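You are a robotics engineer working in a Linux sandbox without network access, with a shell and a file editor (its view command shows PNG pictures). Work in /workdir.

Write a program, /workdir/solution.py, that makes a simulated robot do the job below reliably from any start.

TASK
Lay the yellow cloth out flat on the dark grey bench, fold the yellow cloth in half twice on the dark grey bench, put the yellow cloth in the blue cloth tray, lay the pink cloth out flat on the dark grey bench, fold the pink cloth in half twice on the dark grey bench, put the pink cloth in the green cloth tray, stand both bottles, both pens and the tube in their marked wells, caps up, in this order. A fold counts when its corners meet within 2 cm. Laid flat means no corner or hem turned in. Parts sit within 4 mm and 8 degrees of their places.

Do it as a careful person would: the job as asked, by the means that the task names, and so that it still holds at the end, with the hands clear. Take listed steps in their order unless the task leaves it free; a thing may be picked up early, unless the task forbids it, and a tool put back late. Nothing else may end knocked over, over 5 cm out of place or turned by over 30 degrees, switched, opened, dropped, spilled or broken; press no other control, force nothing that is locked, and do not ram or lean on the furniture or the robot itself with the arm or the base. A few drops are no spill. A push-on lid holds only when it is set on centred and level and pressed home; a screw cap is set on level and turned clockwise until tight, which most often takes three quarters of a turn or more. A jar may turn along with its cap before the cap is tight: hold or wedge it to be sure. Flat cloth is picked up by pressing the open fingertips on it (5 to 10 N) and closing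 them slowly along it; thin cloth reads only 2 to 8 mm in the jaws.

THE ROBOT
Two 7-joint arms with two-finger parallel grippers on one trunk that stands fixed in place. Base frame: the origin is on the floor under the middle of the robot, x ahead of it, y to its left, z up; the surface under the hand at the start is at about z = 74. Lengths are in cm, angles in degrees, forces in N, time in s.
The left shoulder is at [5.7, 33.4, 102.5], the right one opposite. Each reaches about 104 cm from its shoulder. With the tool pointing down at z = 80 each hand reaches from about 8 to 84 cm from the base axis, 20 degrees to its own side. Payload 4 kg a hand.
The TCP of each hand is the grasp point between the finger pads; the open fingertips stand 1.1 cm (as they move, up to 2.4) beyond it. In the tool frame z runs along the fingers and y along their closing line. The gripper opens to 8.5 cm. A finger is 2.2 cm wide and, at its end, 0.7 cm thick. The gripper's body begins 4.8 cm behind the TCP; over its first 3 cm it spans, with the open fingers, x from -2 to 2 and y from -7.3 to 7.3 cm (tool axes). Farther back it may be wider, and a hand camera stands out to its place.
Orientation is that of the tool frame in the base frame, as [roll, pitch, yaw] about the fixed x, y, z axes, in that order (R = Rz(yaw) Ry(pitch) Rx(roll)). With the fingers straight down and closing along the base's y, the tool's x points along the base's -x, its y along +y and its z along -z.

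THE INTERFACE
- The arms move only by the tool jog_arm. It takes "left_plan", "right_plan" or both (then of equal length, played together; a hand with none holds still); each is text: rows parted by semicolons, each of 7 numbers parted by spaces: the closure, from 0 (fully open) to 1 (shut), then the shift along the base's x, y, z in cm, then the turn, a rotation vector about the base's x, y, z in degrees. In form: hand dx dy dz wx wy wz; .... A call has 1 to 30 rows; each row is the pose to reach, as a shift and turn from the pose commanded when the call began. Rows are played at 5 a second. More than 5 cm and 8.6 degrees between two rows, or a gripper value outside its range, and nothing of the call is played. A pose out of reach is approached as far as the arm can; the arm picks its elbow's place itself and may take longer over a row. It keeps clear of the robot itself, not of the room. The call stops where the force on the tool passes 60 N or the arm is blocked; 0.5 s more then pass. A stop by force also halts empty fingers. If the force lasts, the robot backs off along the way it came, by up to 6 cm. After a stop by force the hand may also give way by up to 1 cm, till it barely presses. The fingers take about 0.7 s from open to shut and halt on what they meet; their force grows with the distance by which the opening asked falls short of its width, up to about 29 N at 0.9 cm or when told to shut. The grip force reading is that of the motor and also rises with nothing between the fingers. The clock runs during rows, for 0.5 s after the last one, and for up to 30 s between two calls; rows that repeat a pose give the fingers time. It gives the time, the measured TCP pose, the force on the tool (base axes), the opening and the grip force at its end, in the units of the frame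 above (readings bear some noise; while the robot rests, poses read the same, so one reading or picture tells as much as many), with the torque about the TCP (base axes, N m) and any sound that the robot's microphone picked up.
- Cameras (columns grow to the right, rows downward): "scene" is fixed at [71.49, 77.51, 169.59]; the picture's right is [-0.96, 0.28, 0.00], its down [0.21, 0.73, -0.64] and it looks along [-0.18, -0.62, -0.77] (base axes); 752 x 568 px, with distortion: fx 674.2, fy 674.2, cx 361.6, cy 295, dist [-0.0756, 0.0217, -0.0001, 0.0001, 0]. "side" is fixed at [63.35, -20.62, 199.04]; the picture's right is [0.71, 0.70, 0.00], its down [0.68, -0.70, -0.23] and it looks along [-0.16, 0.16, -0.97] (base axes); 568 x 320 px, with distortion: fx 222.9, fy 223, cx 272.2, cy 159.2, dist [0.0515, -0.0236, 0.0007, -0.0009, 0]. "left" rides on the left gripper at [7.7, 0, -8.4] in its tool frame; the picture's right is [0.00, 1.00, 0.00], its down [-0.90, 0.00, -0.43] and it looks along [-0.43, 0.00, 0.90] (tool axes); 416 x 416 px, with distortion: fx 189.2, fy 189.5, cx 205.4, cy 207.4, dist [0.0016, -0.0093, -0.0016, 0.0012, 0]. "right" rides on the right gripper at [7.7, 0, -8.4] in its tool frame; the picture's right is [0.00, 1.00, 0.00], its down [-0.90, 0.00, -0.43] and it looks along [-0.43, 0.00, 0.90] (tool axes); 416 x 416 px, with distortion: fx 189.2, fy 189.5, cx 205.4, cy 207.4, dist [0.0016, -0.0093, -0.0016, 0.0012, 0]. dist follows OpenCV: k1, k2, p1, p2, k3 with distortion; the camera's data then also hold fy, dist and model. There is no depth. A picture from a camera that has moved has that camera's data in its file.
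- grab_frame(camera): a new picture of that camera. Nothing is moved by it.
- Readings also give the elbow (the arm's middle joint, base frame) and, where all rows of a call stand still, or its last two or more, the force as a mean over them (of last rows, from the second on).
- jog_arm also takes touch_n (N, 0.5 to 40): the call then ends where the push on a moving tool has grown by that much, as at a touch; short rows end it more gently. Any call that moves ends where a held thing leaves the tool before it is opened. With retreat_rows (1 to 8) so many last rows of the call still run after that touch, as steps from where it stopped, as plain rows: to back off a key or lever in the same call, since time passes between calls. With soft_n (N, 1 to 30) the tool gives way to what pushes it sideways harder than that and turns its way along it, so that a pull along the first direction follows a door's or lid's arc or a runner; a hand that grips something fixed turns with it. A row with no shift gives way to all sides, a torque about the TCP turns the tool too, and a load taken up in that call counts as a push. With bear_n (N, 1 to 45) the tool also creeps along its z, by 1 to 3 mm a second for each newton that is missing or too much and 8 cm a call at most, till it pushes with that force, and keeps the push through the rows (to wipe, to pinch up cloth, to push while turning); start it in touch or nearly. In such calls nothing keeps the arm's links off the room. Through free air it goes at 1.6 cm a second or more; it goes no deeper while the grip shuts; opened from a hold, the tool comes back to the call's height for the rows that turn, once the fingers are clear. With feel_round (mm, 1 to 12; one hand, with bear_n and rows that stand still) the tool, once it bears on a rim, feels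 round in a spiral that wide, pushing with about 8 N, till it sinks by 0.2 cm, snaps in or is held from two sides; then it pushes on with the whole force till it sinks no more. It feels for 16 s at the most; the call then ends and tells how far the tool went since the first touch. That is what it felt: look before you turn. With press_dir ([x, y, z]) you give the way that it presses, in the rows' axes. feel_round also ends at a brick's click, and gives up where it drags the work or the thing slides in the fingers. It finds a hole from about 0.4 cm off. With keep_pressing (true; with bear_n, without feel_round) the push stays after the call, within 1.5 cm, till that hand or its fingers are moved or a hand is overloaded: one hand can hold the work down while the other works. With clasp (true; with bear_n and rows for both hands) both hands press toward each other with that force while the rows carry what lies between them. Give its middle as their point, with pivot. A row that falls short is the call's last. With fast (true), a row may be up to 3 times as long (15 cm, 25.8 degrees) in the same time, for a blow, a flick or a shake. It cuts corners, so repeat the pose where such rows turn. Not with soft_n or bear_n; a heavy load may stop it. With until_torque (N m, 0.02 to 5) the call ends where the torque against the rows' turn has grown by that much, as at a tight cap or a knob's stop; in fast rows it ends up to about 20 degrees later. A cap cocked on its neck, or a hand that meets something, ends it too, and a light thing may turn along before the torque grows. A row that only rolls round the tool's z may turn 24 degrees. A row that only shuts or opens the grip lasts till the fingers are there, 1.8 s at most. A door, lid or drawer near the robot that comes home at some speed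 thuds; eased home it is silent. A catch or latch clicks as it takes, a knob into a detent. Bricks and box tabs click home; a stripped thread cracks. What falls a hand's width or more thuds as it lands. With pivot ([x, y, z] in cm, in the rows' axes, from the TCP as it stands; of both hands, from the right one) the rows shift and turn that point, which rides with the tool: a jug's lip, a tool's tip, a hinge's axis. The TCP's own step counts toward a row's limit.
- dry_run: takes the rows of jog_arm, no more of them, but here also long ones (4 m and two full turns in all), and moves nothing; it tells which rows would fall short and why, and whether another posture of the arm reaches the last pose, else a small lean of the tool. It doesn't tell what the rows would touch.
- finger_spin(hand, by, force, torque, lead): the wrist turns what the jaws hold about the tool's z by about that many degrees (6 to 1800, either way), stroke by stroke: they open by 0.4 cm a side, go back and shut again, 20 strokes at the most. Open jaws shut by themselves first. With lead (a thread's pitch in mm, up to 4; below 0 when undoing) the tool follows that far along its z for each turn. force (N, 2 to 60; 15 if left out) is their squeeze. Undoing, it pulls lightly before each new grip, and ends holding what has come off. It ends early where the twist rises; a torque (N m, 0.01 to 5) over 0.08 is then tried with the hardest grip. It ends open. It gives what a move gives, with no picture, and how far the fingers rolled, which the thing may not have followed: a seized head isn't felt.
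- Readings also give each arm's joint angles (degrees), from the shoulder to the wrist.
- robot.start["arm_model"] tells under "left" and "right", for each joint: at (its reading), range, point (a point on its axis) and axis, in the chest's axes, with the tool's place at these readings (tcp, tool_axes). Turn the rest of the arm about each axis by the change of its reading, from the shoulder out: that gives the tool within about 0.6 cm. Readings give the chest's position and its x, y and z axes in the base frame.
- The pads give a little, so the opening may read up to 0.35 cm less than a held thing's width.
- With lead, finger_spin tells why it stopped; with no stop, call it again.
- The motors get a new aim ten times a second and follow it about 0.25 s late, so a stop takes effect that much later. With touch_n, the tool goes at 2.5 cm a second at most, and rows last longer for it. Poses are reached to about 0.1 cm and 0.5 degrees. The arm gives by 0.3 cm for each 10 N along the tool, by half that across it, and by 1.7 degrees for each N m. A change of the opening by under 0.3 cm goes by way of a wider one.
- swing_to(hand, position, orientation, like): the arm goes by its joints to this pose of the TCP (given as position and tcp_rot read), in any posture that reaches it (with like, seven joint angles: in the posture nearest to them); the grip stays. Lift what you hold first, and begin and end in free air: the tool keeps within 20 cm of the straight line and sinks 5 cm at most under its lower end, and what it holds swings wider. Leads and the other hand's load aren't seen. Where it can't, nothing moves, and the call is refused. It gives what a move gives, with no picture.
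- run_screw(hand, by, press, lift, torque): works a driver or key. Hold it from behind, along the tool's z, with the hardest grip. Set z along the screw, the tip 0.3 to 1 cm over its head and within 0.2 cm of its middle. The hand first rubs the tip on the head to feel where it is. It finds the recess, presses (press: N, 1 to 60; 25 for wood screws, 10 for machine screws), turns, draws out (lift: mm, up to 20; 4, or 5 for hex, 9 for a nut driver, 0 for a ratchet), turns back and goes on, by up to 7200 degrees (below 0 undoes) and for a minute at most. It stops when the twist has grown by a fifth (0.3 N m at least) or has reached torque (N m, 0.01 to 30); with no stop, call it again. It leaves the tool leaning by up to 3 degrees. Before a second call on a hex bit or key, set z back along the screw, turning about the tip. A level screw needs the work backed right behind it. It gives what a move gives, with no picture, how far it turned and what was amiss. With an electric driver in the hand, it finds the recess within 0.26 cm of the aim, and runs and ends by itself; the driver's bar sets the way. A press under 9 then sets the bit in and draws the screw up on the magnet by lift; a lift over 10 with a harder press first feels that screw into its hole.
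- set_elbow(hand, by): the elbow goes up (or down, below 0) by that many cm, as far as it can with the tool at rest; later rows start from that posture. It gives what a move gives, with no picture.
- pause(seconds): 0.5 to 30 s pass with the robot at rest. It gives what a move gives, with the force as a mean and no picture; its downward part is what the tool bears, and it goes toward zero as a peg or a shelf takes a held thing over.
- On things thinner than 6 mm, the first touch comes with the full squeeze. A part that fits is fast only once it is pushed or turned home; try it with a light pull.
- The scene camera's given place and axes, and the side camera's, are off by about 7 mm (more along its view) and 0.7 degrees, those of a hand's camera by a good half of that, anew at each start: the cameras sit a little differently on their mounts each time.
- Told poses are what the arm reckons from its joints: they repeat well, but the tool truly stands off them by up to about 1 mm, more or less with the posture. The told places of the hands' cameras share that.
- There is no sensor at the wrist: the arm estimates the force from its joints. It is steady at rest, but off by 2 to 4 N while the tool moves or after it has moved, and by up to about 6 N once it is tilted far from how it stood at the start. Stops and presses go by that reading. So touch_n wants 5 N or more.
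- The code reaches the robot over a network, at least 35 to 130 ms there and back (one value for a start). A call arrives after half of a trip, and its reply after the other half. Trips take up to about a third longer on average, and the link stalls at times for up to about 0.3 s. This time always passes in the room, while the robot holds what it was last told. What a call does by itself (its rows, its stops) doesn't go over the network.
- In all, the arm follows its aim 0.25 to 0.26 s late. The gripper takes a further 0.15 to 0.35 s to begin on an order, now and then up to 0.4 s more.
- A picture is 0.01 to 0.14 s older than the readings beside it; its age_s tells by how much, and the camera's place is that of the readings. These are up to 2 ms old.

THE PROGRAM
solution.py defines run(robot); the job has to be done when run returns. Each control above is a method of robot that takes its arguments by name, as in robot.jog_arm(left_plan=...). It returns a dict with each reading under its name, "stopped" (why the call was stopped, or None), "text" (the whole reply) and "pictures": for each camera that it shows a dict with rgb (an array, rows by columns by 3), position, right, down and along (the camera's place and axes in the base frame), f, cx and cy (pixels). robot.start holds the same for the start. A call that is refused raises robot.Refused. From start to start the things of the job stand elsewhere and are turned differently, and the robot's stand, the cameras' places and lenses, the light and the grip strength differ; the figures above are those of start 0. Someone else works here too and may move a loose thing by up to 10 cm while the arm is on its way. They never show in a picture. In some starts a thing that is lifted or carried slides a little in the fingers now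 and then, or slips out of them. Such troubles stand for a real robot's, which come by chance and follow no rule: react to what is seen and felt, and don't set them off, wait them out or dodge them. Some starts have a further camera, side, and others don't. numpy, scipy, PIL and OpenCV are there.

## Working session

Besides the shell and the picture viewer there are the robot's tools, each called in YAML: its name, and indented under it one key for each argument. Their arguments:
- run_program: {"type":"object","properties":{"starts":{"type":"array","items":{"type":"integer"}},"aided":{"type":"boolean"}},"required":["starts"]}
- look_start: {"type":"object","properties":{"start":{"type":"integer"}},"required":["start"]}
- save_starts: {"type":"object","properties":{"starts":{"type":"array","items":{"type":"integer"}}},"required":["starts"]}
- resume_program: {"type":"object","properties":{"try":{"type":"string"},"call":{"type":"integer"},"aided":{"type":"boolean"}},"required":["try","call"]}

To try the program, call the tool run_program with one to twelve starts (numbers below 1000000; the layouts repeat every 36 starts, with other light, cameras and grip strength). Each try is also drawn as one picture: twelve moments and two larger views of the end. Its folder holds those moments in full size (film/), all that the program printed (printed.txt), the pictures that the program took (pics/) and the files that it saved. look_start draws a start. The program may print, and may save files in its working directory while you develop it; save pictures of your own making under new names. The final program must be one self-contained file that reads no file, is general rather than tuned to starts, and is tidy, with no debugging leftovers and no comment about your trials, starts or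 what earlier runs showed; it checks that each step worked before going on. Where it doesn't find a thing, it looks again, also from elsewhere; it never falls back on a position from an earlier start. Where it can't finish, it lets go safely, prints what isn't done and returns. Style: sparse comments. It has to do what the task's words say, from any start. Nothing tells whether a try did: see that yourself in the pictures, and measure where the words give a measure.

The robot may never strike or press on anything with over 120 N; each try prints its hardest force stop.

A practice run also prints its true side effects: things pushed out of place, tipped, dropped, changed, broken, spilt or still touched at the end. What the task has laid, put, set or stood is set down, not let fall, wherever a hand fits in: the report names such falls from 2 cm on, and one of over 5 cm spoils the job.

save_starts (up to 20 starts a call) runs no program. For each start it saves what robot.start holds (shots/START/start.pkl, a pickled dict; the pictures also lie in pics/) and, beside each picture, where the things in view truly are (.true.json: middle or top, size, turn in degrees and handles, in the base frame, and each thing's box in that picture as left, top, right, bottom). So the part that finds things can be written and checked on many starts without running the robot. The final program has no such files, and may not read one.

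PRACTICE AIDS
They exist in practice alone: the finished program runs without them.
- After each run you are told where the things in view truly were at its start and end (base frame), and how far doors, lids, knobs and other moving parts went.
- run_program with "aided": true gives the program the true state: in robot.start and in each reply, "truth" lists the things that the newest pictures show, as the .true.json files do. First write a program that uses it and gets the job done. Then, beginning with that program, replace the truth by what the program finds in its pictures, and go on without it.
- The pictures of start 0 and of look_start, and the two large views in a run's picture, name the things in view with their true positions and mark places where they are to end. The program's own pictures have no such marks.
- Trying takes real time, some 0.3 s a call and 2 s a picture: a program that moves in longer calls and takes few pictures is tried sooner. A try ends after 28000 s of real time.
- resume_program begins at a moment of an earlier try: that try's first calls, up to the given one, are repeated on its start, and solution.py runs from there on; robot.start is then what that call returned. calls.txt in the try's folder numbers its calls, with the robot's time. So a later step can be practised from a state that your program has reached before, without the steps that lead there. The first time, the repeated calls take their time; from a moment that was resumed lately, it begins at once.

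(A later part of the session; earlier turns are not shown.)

```bash
cd /workdir && ls && cp -r src dev/src_061 && python3 dev/build.py && wc -l solution.py && cat src/40_cloth.py
```

```text
dev
pics
runs
shots
solution.py
src
src_038
src_039
start0
v
1996 solution.py


# ---------------------------------------------------------------- cloth handling

# Openings of the jaws: for an exact ridge in flat cloth, for any grip, and for a high ridge.
NARROW, PINCH, WIDE = 4.5, 6.0, 8.0
YAWS = (-12, 258)
HIGH = BENCH + 13
SMOOTH = 0.13
FROM_HEM, FROM_SIDE = 3.9, 1.8
EAR, LEAST_EAR = 1.39, 0.85
BOTH_LAYERS = 0.28
PRESS = {"bear_n": 8, "press_dir": [0, 0, -1]}
# The fingertips' way (along, above the bench) as they lay down two hanging halves, whose hems must brush the bench first.
FIRST_LANDING = [(-25, 15), (-25, 12.4), (-13, 8.9), (-8, 5.6), (-3.5, 1.4), (-2, 0.8), (0, 0.8)]
SECOND_LANDING = [(-23, 13.3), (-23, 11), (-11, 7.3), (-6.5, 4.3), (-3, 1.2), (-1.7, 0.8), (0, 0.8)]
Spot = namedtuple("Spot", "xy closings flat span", defaults=[PINCH])
Ear = namedtuple("Ear", "corner out size")


def tip_length(width):
    return float(np.interp(width, [0, 3.2, 5, 6, JAW], [2.57, 2.5, 2.25, 2.05, 1.2]))


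def touching(xy, yaw, lean, width, level=BENCH):
    """The pose whose fingertips just touch the level at xy."""
    angle = math.radians(norm(lean))
    tip = tip_length(width)
    z = level + tip * math.cos(angle) + 1.1 * math.sin(angle)
    return pose(at(xy - tip * math.sin(angle) * unit(lean), z), yaw, lean, closure(width))


def by_tip(q, xy, height):
    """The pose, shifted so that the middle between its fingertips is at this height over xy."""
    return q.but(p=at(xy, BENCH + height) - tip_length(JAW * (1 - q.grip)) * q.axes[:, 2])


def slanted(xy, height, way, lean, width):
    """The right hand pointing against the way, with the edge of its lower fingertip at this height over xy."""
    q = pose(np.zeros(3), wrap(bearing(way) - 90, -180, 180), -lean * way, closure(width))
    side, angle = width / 2 + 0.7, math.radians(lean)
    return by_tip(q, xy - side * math.cos(angle) * way, height + side * math.sin(angle))


def yaw_range(hand):
    return sorted(SIDE[hand] * y for y in YAWS)


def yaws_for(hand, closing):
    low, high = yaw_range(hand)
    return np.arange(low + (bearing(closing) - 90 - low) % 180, high, 180)


def turned(poses, angle, middle=None):
    """The hands turned as one about their middle, and moved to another."""
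    own = np.mean([q.p for q in poses.values()], axis=0)
    spin = Rotation.from_euler("z", angle, degrees=True).as_matrix()
    return {h: q.but(p=(own if middle is None else middle) + spin @ ((q.p - own) * [1, 1, 0]), lean=spin[:2, :2] @ q.lean,
                     yaw=float(np.clip(q.yaw + angle, *yaw_range(h)))) for h, q in poses.items()}


def line_of(poses):
    return (poses["left"].p - poses["right"].p)[:2]


class Cloths:
    """Flattening and folding in the free part of the bench beside the trays."""

    def __init__(self, rig):
        self.rig = rig
        self.centre, self.near_edge, self.rims = None, None, None
        self.obstacles = np.zeros((0, 4))
        self.random = np.random.default_rng(0)
        self.led, self.best, self.stale = np.zeros(2), 0, 0
        self.doubted, self.folds, self.misses = np.zeros(2), 0, 0

    def observe(self, colour, around=None, level=BENCH + 0.2):
        around = self.centre if around is None else around
        self.colour = colour  #D
        patch = None
        for attempt, shift in enumerate([(0, 0), (0, 0), (20, 0), (0, 20), (0, -24), (22, -24)]):
            middle = patch.middle if patch else around + shift
            yaws = {h: 180 * SIDE[h] if attempt else self.rig.pose(h).yaw for h in HANDS}
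            self.rig.travel({h: overlooking(h, middle + [0, 12.5 * SIDE[h]], 33, yaws[h]) for h in HANDS})
            views = [self.rig.look(h) for h in HANDS]
            snagged = [view.hand for view in views if self.hangs_on(view, colour)]
            if snagged:
                self.unsnag(snagged[0])
            patch = None if snagged else find_patch(views, colour, level)
            if patch: self.report(patch, colour)  #D
            if patch and (patch.whole or attempt >= 2):
                self.rig.part_elbows()
                return patch
        raise Trouble(f"the {colour} cloth was not found")

    def hangs_on(self, view, colour):
        """Whether the cloth shows at an open fingertip, and still does when the hand has turned away."""
        fingers = view.at_fingertips(colour)
        if not fingers.any():
            return False
        q = self.rig.pose(view.hand)
        self.rig.travel({view.hand: q.but(yaw=q.yaw + math.copysign(90, 146 * SIDE[view.hand] - q.yaw))})
        log("HANGS?", view.hand)  #D
        return (fingers & self.rig.look(view.hand).at_fingertips(colour)).any()

    def report(self, patch, colour):  #D
        t = self.rig.thing(colour + " cloth")  #D
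        c = np.array(t["own_corners"]) if t else np.zeros((4, 3))  #D
        log("SEEN", colour, "area %.0f" % patch.area, "notch", patch.partings[1], np.round(patch.sides, 1), "dent", patch.dent, "une", patch.unevenness, "whole" if patch.whole else "CUT", "FLAT" if patch.spans(CLOTH, CLOTH, 1.0, 0.7, 3.3) else "", "TRUE", t and t["lies_open"], t and t["top_z"], np.round(np.linalg.norm(c - np.roll(c, -1, 0), axis=1), 1), "at", c.tolist())  #D
        pickle.dump((self.rig.calls, colour, patch.rim, c), open("seen.pkl", "ab"))  #D

    def crowded(self, patch):
        """Whether something other than this cloth shows in the free space."""
        places = MAP_CORNER + CELL * np.moveaxis(np.indices(MAP_SHAPE), 0, -1)
        free = (np.abs(places - self.centre - [0, 1.5]) < [18, 17]).all(-1) & (cv2.dilate(patch.mask, np.ones((21, 21))) == 0)
        for colour in COLOURS.keys() - {patch.colour}:
            shade = blend(patch.views, [v.shade(colour) for v in patch.views], BENCH + 1)[0]
            if (free & (shade > 0.3)).sum() * CELL ** 2 > 4:
                log("CROWDED", colour, places[free & (shade > 0.3)].mean(0), (free & (shade > 0.3)).sum() * CELL ** 2)  #D
                return True
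        return False

    def find_ear(self, patch):
        """Looks at each corner from outside, where a tip that stands up shows too; gives the one that lacks most."""
        ears = []
        sides = np.argsort(patch.quad[:, 1]).reshape(2, 2)
        for pair in zip(*(sorted(side, key=lambda k: patch.quad[k, 0]) for side in sides[::-1])):
            goals = {}
            for h, k in zip(HANDS, pair):
                q = pose(np.zeros(3), 90 * SIDE[h], (0, -25 * SIDE[h]))
                eye = at(patch.quad[k] + 10 * unit(patch.quad[k] - patch.middle), BENCH + 23)
                goals[h] = reaching(h, q.but(p=eye - q.axes @ CAMERA))
            self.rig.travel(goals)
            for h, k in zip(HANDS, pair):
                hems = [unit(patch.quad[j % 4] - patch.quad[k]) for j in (k - 1, k + 1)]
                seen = find_patch([self.rig.look(h)], patch.colour, BENCH + 0.1)
                notches = [*filter(None, (p.notch(patch.quad[k], hems) for p in (seen, patch) if p)), (patch.quad[k], 0)]
                corner, size = notches[0][0], max(size for _, size in notches)
                ears.append(Ear(corner, -unit(hems[0] + hems[1]), size))
                t = self.rig.thing(patch.colour + " cloth"); c = np.array(t["own_corners"]) if t else np.zeros((4, 3)); j = np.linalg.norm(c[:, :2] - corner, axis=1).argmin()  #D
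                log("CORNER", j, corner, "size", size, "true in", float((corner - c[j, :2]) @ ears[-1].out), "side", float((corner - c[j, :2]) @ across(ears[-1].out)), "z", c[j, 2] - 74.1)  #D
        worst = max(ears, key=lambda ear: ear.size)
        return worst if worst.size > LEAST_EAR else None

    # ---- choosing grips

    def grip_options(self, hand, spot):
        """Ways to put the open fingertips on a spot, with what each costs."""
        options = []
        leans = range(-32, 33, 8) if spot.flat else range(-48, 49, 8)
        for rank, closing in enumerate(spot.closings):
            for yaw, lean in itertools.product(yaws_for(hand, closing), leans):
                q = touching(spot.xy, yaw, lean * across(closing), spot.span)
                if in_reach(hand, q) and in_reach(hand, q.shifted([0, 0, 5])) and gap(q.spheres(), self.obstacles) > 0.7:
                    off = abs(yaw - 146 * SIDE[hand])
                    options.append((0.4 * rank + abs(lean) / 14 + (lean / 30) ** 2 + off / 110 + max(0, off - 100) / 20, q))
        return sorted(options, key=lambda option: option[0])[:24]

    def pair_plan(self, spots, goal):
        """The cheapest poses for both hands that stay clear of each other, also while their line turns to the goal."""
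        turn = wrap(goal - bearing(spots["left"].xy - spots["right"].xy))
        if abs(turn) > 95:
            return math.inf, None

        def moments(plan):
            yield from (turned(plan, part * turn) for part in (0, 0.5, 1))
            yield from ({**plan, h: plan[h].shifted([0, 0, up])} for h in HANDS if not spots[h].flat for up in (5, 11))

        options = [[(cost + abs(q.yaw + turn - np.clip(q.yaw + turn, *yaw_range(h))) / 20, q)
                    for cost, q in self.grip_options(h, spots[h])] for h in HANDS]
        pairs = [(a + b, {"left": p, "right": q}) for (a, p), (b, q) in itertools.product(*options)]
        least, best = math.inf, None
        for cost, plan in sorted(pairs, key=lambda pair: pair[0]):
            if cost < least and min(clearances(plan)) > 0.7:
                hands, arms = np.min([clearances(moment) for moment in moments(plan)], axis=0)
                cost += max(0, 2 - hands) + 0.5 * max(0, 6 - arms)
                if min(hands, arms) > 0.7 and cost < least:
                    least, best = cost, plan
        return least + abs(turn) / 90, best

    def best_pair(self, candidates):
        """Poses and spots for the cheapest of (cost, spot, spot) that the hands can do."""
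        least, best = math.inf, (None, None)
        for cost, a, b in sorted(candidates, key=lambda c: c[0])[:16]:
            for spots in ({"left": a, "right": b}, {"left": b, "right": a}):
                if cost + 0.5 < least:
                    effort, plan = self.pair_plan(spots, 90)
                    if cost + effort / 2 < least:
                        least, best = cost + effort / 2, (plan, spots)
        return best

    @staticmethod
    def fold_spot(patch, xy):
        over = bearing(patch.over_creases(xy))
        return Spot(xy, [heading(over + a) for a in (0, 30, -30, 60, -60, 90)], False)

    @staticmethod
    def hem_spot(patch, xy, inward):
        """A spot for a flat pinch across a hem, if the cloth is smooth there and both fingers are on it."""
        xy = xy + FROM_HEM * inward
        if patch.roughness(xy) < SMOOTH and patch.sample(patch.depth, [xy + 3.3 * inward, xy - 2.8 * inward]).min() > 0.3:
            return Spot(xy, [inward], True, NARROW)
        return None

    def corner_spot(self, patch, corner, side):
        along = corner.edges[side]
        inward = across(along) * np.sign(across(along) @ corner.edges[1 - side])
        return self.hem_spot(patch, corner.xy + FROM_SIDE * along, inward)

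    def hem_grips(self, patch):
        """Pairs of spots at both ends of a whole hem."""
        for a, b in itertools.permutations(patch.corners, 2):
            along = unit(b.xy - a.xy)
            length = norm(b.xy - a.xy)
            if CLOTH - 2.3 < length < CLOTH + 1.5 and a.edges[0] @ along > 0.88 and b.edges[1] @ along < -0.88:
                spots = self.corner_spot(patch, a, 0), self.corner_spot(patch, b, 1)
                if all(spots):
                    yield abs(length - CLOTH) - 3 + 15 * sum(patch.roughness(s.xy) for s in spots), *spots

    def corner_grips(self, patch):
        """Pairs of a spot at a free corner and one far along its hem."""
        for corner, side in itertools.product(patch.corners, (0, 1)):
            turn = np.sign(across(corner.edges[side]) @ corner.edges[1 - side])
            first = self.corner_spot(patch, corner, side)
            points = patch.walk(corner.index, 1 - 2 * side)
            apart = np.linalg.norm(points - corner.xy, axis=1)
            for distance in np.arange(min(25.5, apart.max() - 0.5), 13, -1.5) if first else ():
                xy = points[np.argmax(apart > distance)]
                inward = turn * across(unit(xy - corner.xy))
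                cost = 0.25 * (26 - distance) + 15 * patch.roughness(first.xy) + self.random.uniform(0, 0.5)
                second = distance < corner.runs[side] - 1 and self.hem_spot(patch, xy, inward)
                if second:
                    yield cost + 15 * patch.roughness(second.xy), first, second
                elif patch.sample(patch.depth, xy + 3 * inward) > 1.2:
                    yield cost + 1.9 + 0.4 * max(0, distance - corner.runs[side]), first, self.fold_spot(patch, xy + 3 * inward)

    def heap_grips(self, patch):
        """Pairs of spots on the folds, far apart and to one side of the cloth."""
        ring = MAP_CORNER + CELL * outline(patch.depth > min(2.8, 0.7 * patch.depth.max()))
        spots = [self.fold_spot(patch, xy) for xy in ring[::10]]
        for a, b in itertools.combinations(spots, 2):
            apart = norm(a.xy - b.xy)
            aside = abs((patch.middle - a.xy) @ across(unit(b.xy - a.xy)))
            if apart > 11.5:
                yield 0.25 * max(0, 20 - apart) - 0.25 * aside + self.random.uniform(0, 1), a, b

    def choose(self, patch):
        """Hems come first; the edge that was held last may be turned under; another line and chance help out of a rut."""
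        def weighed(candidates):
            for cost, a, b in candidates:
                ahead = unit((a.xy + b.xy) / 2 - patch.middle) @ self.led
                again = abs(unit(a.xy - b.xy)[1]) * min(self.stale, 2)
                yield cost + max(ahead, 0) + again + self.random.uniform(0, 0.8 * self.stale), a, b

        plan, spots = self.best_pair(weighed([*self.hem_grips(patch), *self.corner_grips(patch)]))
        return (plan, spots) if plan else self.best_pair(weighed(self.heap_grips(patch)))

    def rim_beside(self, x):
        """How far the trays come toward the free space near x."""
        distance = np.abs(self.rims[:, 0] - x)
        return self.rims[distance < distance.min() + 9, 1].max()

    def runway(self, poses, first, goal_x):
        """The clear stretch on which the hands can lean most as they lay a fold down: their ways, its direction, the lean."""
        tips = {h: (q.p + tip_length(0) * q.axes[:, 2])[:2] for h, q in poses.items()}
        offsets = {h: (tips[h] - tips[OTHER[h]]) / 2 for h in HANDS}
        landing = FIRST_LANDING if first else SECOND_LANDING
        if first:
            choices = [(np.array([x + 8 * sign, self.centre[1] + 1]), np.array([sign, 0.0])) for x in range(36, 60, 2) for sign in (1, -1)]
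        else:
            choices = [(np.array([x, self.rim_beside(x) + 14.7]), np.array([0.0, -1.0])) for x in range(34, 64, 2)]
        best = math.inf, None
< truncated lines 286-435 >
...pose(h).shifted(at(d * way, z)).but(grip=grip) for d, z, grip in steps] for h in HANDS}, step=1)
        self.slide(HANDS, 7 * way)

    def slide(self, hands, shift):
        """Presses the shut fingertips on the cloth, moves it along the bench and leaves it."""
        rig = self.rig
        self.press(hands)
        rig.move({h: rig.pose(h).shifted(at(shift, 0)) for h in hands}, step=1, **PRESS)
        rig.withdraw({h: reaching(h, rig.pose(h).but(p=at(rig.pose(h).p, BENCH + 9), grip=0.85)) for h in hands}, step=4)

    def release(self, hands, way, lean, slip=0.0):
        """Opens the upper fingers off a fold that has been laid down, and draws the lower ones out from under it.

        A deep grip first slips toward the fold's edge, so that this stays raised for the next grip."""
        rig = self.rig
        angle = math.radians(max(lean, 28))
        off, back = at(-way * math.cos(angle), math.sin(angle)), at(way * math.sin(angle), math.cos(angle))
        start = {h: rig.pose(h) for h in hands}
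        stages = [(0, (1, 2, 2)), (slip / 2, (2,)), (slip, (2, 2, 1.3, 0.7, 0.7))] if slip else []
        for ahead, widths in [*stages, (slip, (1, 2, 3, 3))]:
            rig.withdraw({h: [q.shifted(at(ahead * way, 0) + w * (0.35 * off + 0.1 * UP)).but(grip=closure(w)) for w in widths]
                          for h, q in start.items()})
        clear = {h: rig.pose(h).shifted(4 * back) for h in hands}
        rig.withdraw({h: [reaching(h, q), reaching(h, q.but(p=q.p + 5 * UP, lean=q.lean + lean * way))] for h, q in clear.items()}, step=2)

    def trail(self, hand, patch, places, start, end):
        """Lifts the cloth by one hand, at the first of the places that suits, and lays it down from start to end."""
        spots = [self.fold_spot(patch, xy) for xy in places]
        choices = [(cost + 0.4 * rank, q, spot) for rank, spot in enumerate(spots) for cost, q in self.grip_options(hand, spot)[:1]]
        if not choices:
            raise Trouble(f"the {patch.colour} cloth is out of reach")
        _, q, spot = min(choices, key=lambda choice: choice[0])
        self.rig.travel({OTHER[hand]: resting(OTHER[hand])})
        self.hover({hand: q})
        self.led, self.best, self.folds = np.zeros(2), 0, 0
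        if self.take(patch, {hand: q}, {hand: spot}):
            q = self.rig.pose(hand)
            way = [q.but(p=at(q.p, BENCH + 14))]
            way += [q.but(p=at(xy, BENCH + z), lean=(0, 0)) for xy, z in ((q.p, 34), (start, 34), (end, 6.5))]
            self.carry({hand: way}, step=3.5)
        self.let_go([hand])

    def inner_places(self, patch):
        inner = MAP_CORNER + CELL * np.argwhere(patch.depth > 0.75 * patch.depth.max())
        return [inner.mean(0), *self.random.choice(inner, 5)]

    def hang(self, bulk, start, goal):
        """Peels the cloth off the bench and takes both hands to start, their line turned to the goal."""
        poses = {h: self.rig.pose(h) for h in HANDS}
        turn = wrap(goal - bearing(line_of(poses)))
        middle = (poses["left"].p + poses["right"].p)[:2] / 2
        peeled = at(middle + 0.8 * bulk, BENCH + 14)
        stages = [turned(poses, 0, peeled)]
        for part in np.linspace(0, 1, 2 + int(abs(turn) / 25))[1:]:
            stages.append(turned(poses, part * turn, at(peeled + part * (start - peeled), peeled[2] + part ** 0.5 * (start[2] - peeled[2]))))
        return stages[-1] if self.carry({h: [stage[h] for stage in stages] for h in HANDS}, step=3.5) else None

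    def lay(self, patch, spots, flip):
        """Hangs the cloth between both hands, draws it taut and lays it down along x; flipped, its other face comes up."""
        rig = self.rig
        line = line_of({h: rig.pose(h) for h in HANDS})
        bulk = float((patch.middle - rig.pose("left").p[:2]) @ across(unit(line)))
        way = np.array([1.0 if (bulk > 0) != flip else -1.0, 0.0])
        by_hem = all(spot.flat for spot in spots.values())
        whole_hem = by_hem and norm(line) > CLOTH - 6
        centre = self.centre - [4 * (by_hem and way[0] < 0), 0]
        # The lower edge meets the bench at a low angle, so that it trails and is not turned under.
        path = [(-25, 29.5), (-25, 26), (-25, 26), (-17, 23.3), (-1, 6), (2, 6)] if by_hem else [(-21, 32), (5, 6.5), (11, 6.5)]
        path += [(7, 5)] * (flip and by_hem)
        poses = self.hang(bulk * across(unit(line)), at(centre + path[0][0] * way, BENCH + path[0][1]), 90)
        self.led = way * (6 if flip or not by_hem else 1 if whole_hem else 3)
        if not poses:
            return
        room = max((CLOTH - 2 if whole_hem else 34) - norm(line), 1)
        rig.move({h: rig.pose(h).shifted([0, SIDE[h] * room / 2, 0]) for h in HANDS}, step=0.5, touch_n=5)
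        half = min(norm(line_of({h: rig.pose(h) for h in HANDS})) / 2 - 0.25, 15.5)
        log("LAY whole", whole_hem, "way", way[0], "span", norm(line), "taut", 2 * half + 0.5, "flip", flip)  #D
        ways = {h: [poses[h].but(p=at(centre + d * way + [0, SIDE[h] * half], BENCH + z)) for d, z in path] for h in HANDS}
        with_care = by_hem and not flip and all(abs(heading(poses[h].yaw)[1]) > 0.9 for h in HANDS)
        for h in HANDS if with_care else ():
            ways[h][-1] = ways[h][-1].but(lean=(0, 0 if half > 10.5 else poses[h].lean[1]))
            ways[h].append(ways[h][-1].shifted(at(-2.5 * way, -3.0)))
        if self.carry(ways, step=4.3 if by_hem else 3.5) and with_care:
            self.spread(way, PINCH)
            self.draw(way)

    def spy(self, what):  #D
        self.rig.call("grab_frame", camera="scene")  #D
        t = self.rig.thing(self.colour + " cloth")  #D
        log("SPY", what, t and t["top_z"], t and t["own_corners"])  #D

    def unmoved(self, patch, views):
        """Whether the views show the cloth where it was; a doubt that a second overview has cleared is not raised again."""
        shade, seen = blend(views, [v.shade(patch.colour) for v in views], patch.level)
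        near = seen & (cv2.dilate(patch.mask, np.ones((41, 41))) > 0)
        wrong = cv2.erode((near & ((shade > 0) != (patch.mask > 0))).astype(np.uint8), np.ones((7, 7)))
        log("UNMOVED", wrong.sum() * CELL ** 2)  #D
        if wrong.sum() * CELL ** 2 < 6 or norm(patch.middle - self.doubted) < 0.4:
            return True
        self.doubted = patch.middle
        return False

    def to_middle(self, patch, view, spot):
        """The shift along its closing line that takes the spot halfway between the hems; a pleat is at the end that led."""
        closing, steps = spot.closings[0], np.arange(-15.5, 15.5, 0.05)
        strip = [[at(spot.xy + d * closing + aside * across(closing), patch.level - 0.1) for aside in (-0.4, 0, 0.4)] for d in steps]
        shade, seen = view.read(view.shade(patch.colour), np.array(strip))
        inside = steps[shade.mean(1) > 0]
        if not seen.all() or len(inside) < 2 or abs(np.ptp(inside) - CLOTH) > 1.5:
            return np.zeros(2)
        pleat = max(0, CLOTH - np.ptp(inside)) * unit(self.led) @ closing
        log("MIDDLE", view.hand, inside[0], inside[-1], "pleat", float(pleat))  #D
        return (inside[0] + inside[-1] + pleat) / 2 * closing

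    # ---- steps

    def smooth(self, patch, flip=False):
        """Lays the cloth down anew by the best two spots; when that has long brought no gain, it is shaken up."""
        self.best, self.stale = max(self.best, patch.area), 0 if patch.area > self.best + 25 else self.stale + 1
        self.folds, stuck = 0, self.stale > 4
        if patch.area < 560:
            self.led = 6 * unit(self.led)
        plan, spots = self.choose(patch) if patch.area > 600 or not stuck else (None, None)
        log("ROUND", "stale", self.stale, plan and [(np.round(spots[h].xy, 1).tolist(), spots[h].flat) for h in HANDS])  #D
        if not plan:
            return self.fetch(patch)
        self.hover(plan)
        if self.take(patch, plan, spots):
            self.lay(patch, spots, flip or stuck)
        if flip or stuck:
            self.best = 0
        if any(self.rig.grip[h] > 0.9 for h in HANDS):
            self.let_go(HANDS)

    def fetch(self, patch):
        """Draws the cloth through the middle of the free space by one end, which also undoes its folds."""
        hand = "left" if patch.middle[1] > max(0, self.centre[1] - 8) else "right"
        ring = MAP_CORNER + CELL * outline(patch.depth > min(2.5, 0.7 * patch.depth.max()))
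        ends = [ring[np.argmax(ring @ heading(angle))] for angle in self.random.permutation([45, 135, 225, 315])]
        self.trail(hand, patch, ends + self.inner_places(patch), self.centre + [16, -6 * SIDE[hand]], self.centre + [-8, 6 * SIDE[hand]])

    def turn_out(self, ear):
        """Clamps a tip that curls up, bends it the other way and lays it down; False if no tip stood up to be clamped."""
        rig, out = self.rig, ear.out
        hinge = ear.corner - max(EAR, ear.size - 0.3) * out
        first = "left" if ear.corner[1] > self.centre[1] else "right"

        def tip(yaw, s, height, lean=0, width=0.0):
            return by_tip(pose(np.zeros(3), yaw, -lean * out, closure(width)), hinge + (s + width / 2) * out, height)

        choices = [(hand, yaw, bent, back) for back in (50, 35, 20) for bent in ((-11, 8, 55), (-13, 6.5, 35))
                   for hand in (first, OTHER[first]) for yaw in sorted(yaws_for(hand, out), key=lambda yaw: abs(abs(yaw) - 146))]
        for hand, yaw, bent, back in choices:
            way = [tip(yaw, *step) for step in [(-1.5, 3.5), (-8, 8, 25), bent, bent, (-6, 7, 0.8 * back), (-1, 3.5, 0.9 * back), (0.6, 1.2, back)]]
            if all(in_reach(hand, q) and gap(q.spheres(), self.obstacles) > 0.3 for q in way) and rig.can_follow(hand, way):
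                break
        else:
            return False
        log("EAR", ear.corner, ear.size, hand, yaw, bent, back)  #D
        rig.travel({OTHER[hand]: resting(OTHER[hand]).shifted([0, 8 * SIDE[OTHER[hand]], 0])})
        self.hover({hand: tip(yaw, -3, 6, width=3.5)})
        rig.move({hand: [tip(yaw, -3, height, width=3.5) for height in (3, 0.35, 0.35)]}, step=3)
        rig.move({hand: tip(yaw, 0.1, 0.35, width=3.5)}, step=0.7, hold=1)
        rig.play({hand: [tip(yaw, 0.1, 0.35, width=width) for width in (2.8, 2.1, 1.4, 0.8, 0.4)]})
        self.shut([hand], 1)
        caught = self.holds(hand)
        log("CAUGHT", caught, rig.width(hand))  #D
        if caught:
            rig.move({hand: way}, step=2)
        here = rig.pose(hand).but(grip=closure(1.5))
        rig.play({hand: [here.shifted([0, 0, 0.6])] * 3})
        rig.withdraw({hand: [here.shifted(at(1.5 * out, 2.1)), here.shifted(at(1.5 * out, 8))]}, step=2)
        return caught

    def fold(self, patch, first, goal_x):
        """Lifts the cloth along a middle line and lays the two hanging halves down together."""
        rig = self.rig
        lines = [(patch.middles[k], patch.middles[k + 2]) for k in (0, 1)]
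        a, b = min(lines, key=lambda line: abs(unit(line[1] - line[0])[0]) if first else norm(line[1] - line[0]))
        along = unit(b - a)
        inset, goal = (FROM_SIDE, 90) if first else (norm(b - a) / 2 - 5.2, 180)
        ends = [Spot(xy, [across(along)], True, NARROW) for xy in (a + inset * along, b - inset * along)]
        choices = [(*self.pair_plan(spots, goal), spots) for spots in (dict(zip(HANDS, ends)), dict(zip(HANDS, ends[::-1])))]
        _, plan, spots = min(choices, key=lambda choice: choice[0])
        log("FOLD", first, "variant", 1, plan and [(np.round(q.p, 1).tolist(), round(q.yaw), np.round(q.lean).tolist()) for q in plan.values()])  #D
        if not plan:
            return self.fetch(patch)
        self.hover(plan)
        views = {h: rig.look(h) for h in HANDS}
        if not self.unmoved(patch, list(views.values())):
            return
        shifts = {h: self.to_middle(patch, views[h], spots[h]) for h in HANDS}
        shifts = shifts if first else dict.fromkeys(HANDS, sum(shifts.values()) / 2)
        plan = {h: q.shifted(at(shifts[h], 0)) for h, q in plan.items()}
        self.led = np.zeros(2)
        if not (self.take(patch, plan, spots) if first else self.gather(plan)):
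            log("UNDO", rig.width("left"), rig.width("right"))  #D
            self.spread(np.zeros(2), NARROW if first else WIDE)
            return self.rise(HANDS)
        self.folds, self.misses = 1 if first else 2, 0
        poses = self.hang(np.zeros(2), at((a + b) / 2, BENCH + 17), goal)
        if poses:
            ways, way, lean = self.runway(poses, first, goal_x)
            steady = self.carry({h: ways[h][:1] for h in HANDS}, step=2.5, hold=3)
            self.spy("hanging")  #D
            if steady and self.carry(ways, step=2):
                self.spy("landed")  #D
                return self.release(HANDS, way, lean, 0 if first else 1.9)
        self.let_go(HANDS)

    def put_in(self, patch, tray):
        """Clamps the last fold with one finger under it and draws the cloth over the rim; False if it must be laid out anew."""
        rig, hand = self.rig, "right"
        k = int(np.argmin(patch.middles[:, 1]))
        nose, out = patch.middles[k], unit(patch.middles[k] - patch.middles[k - 2])
        way = min((unit(edge) for edge in tray - np.roll(tray, 1, 0)), key=lambda edge: edge[1])
        lacking = max(self.rim_beside(nose[0]) + 11.3, tray[:, 1].max() + 3) - nose[1]
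        log("NOSE", nose, out, "lacking", float(lacking))  #D
        if lacking > 11 or self.misses > 1:
            return False
        rig.travel({"left": resting("left")})
        if lacking > 0:
            q = reaching(hand, by_tip(pose(np.zeros(3), -180, grip=1.0), patch.middles[k - 2] + 3 * out, 1.6))
            self.hover({hand: q})
            rig.move({hand: q})
            self.slide([hand], np.array([0, lacking + 1.5]))
            return True

        def at_nose(s, height, width):
            return reaching(hand, slanted(nose + s * out, height, out, 54, width))

        self.hover({hand: at_nose(1.2, 0.15, 3.2)})
        if not self.unmoved(patch, [rig.look(hand)]):
            return True
        rig.move({hand: at_nose(1.2, 0.15, 3.2)}, step=2.5, hold=1)
        rig.move({hand: [at_nose(0.7, 0.05, 3.2), at_nose(-0.7, 0.1, 3.2)]}, step=0.5, hold=1)
        rig.play({hand: [at_nose(*step) for step in ((-0.7, 0.2, 2.4), (-0.8, 0.3, 1.7), (-1.0, 0.3, 1.2), (-1.2, 0.3, 0.8), (-1.3, 0.3, 0.6))]})
        if rig.width(hand) > 0.95:
            self.release([hand], out, 54)
            return False
        self.shut([hand], 1)
        path = [(-13, 4.2, 54), (-7, 4.2, 54), (0, 3.0, 45), (4.5, 1.3, 40), (6.2, 1.3, 40)]
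        ways = [at_nose(1, 3.0, 0.6)] + [slanted(tray.mean(0) + d * way, height, way, lean, 0.6) for d, height, lean in path]
        if self.holds(hand) and self.carry({hand: [q.but(grip=1.0) for q in ways]}, step=1.5):
            self.release([hand], way, 40)
        else:
            self.misses += 1
            self.let_go([hand])
        return True
```

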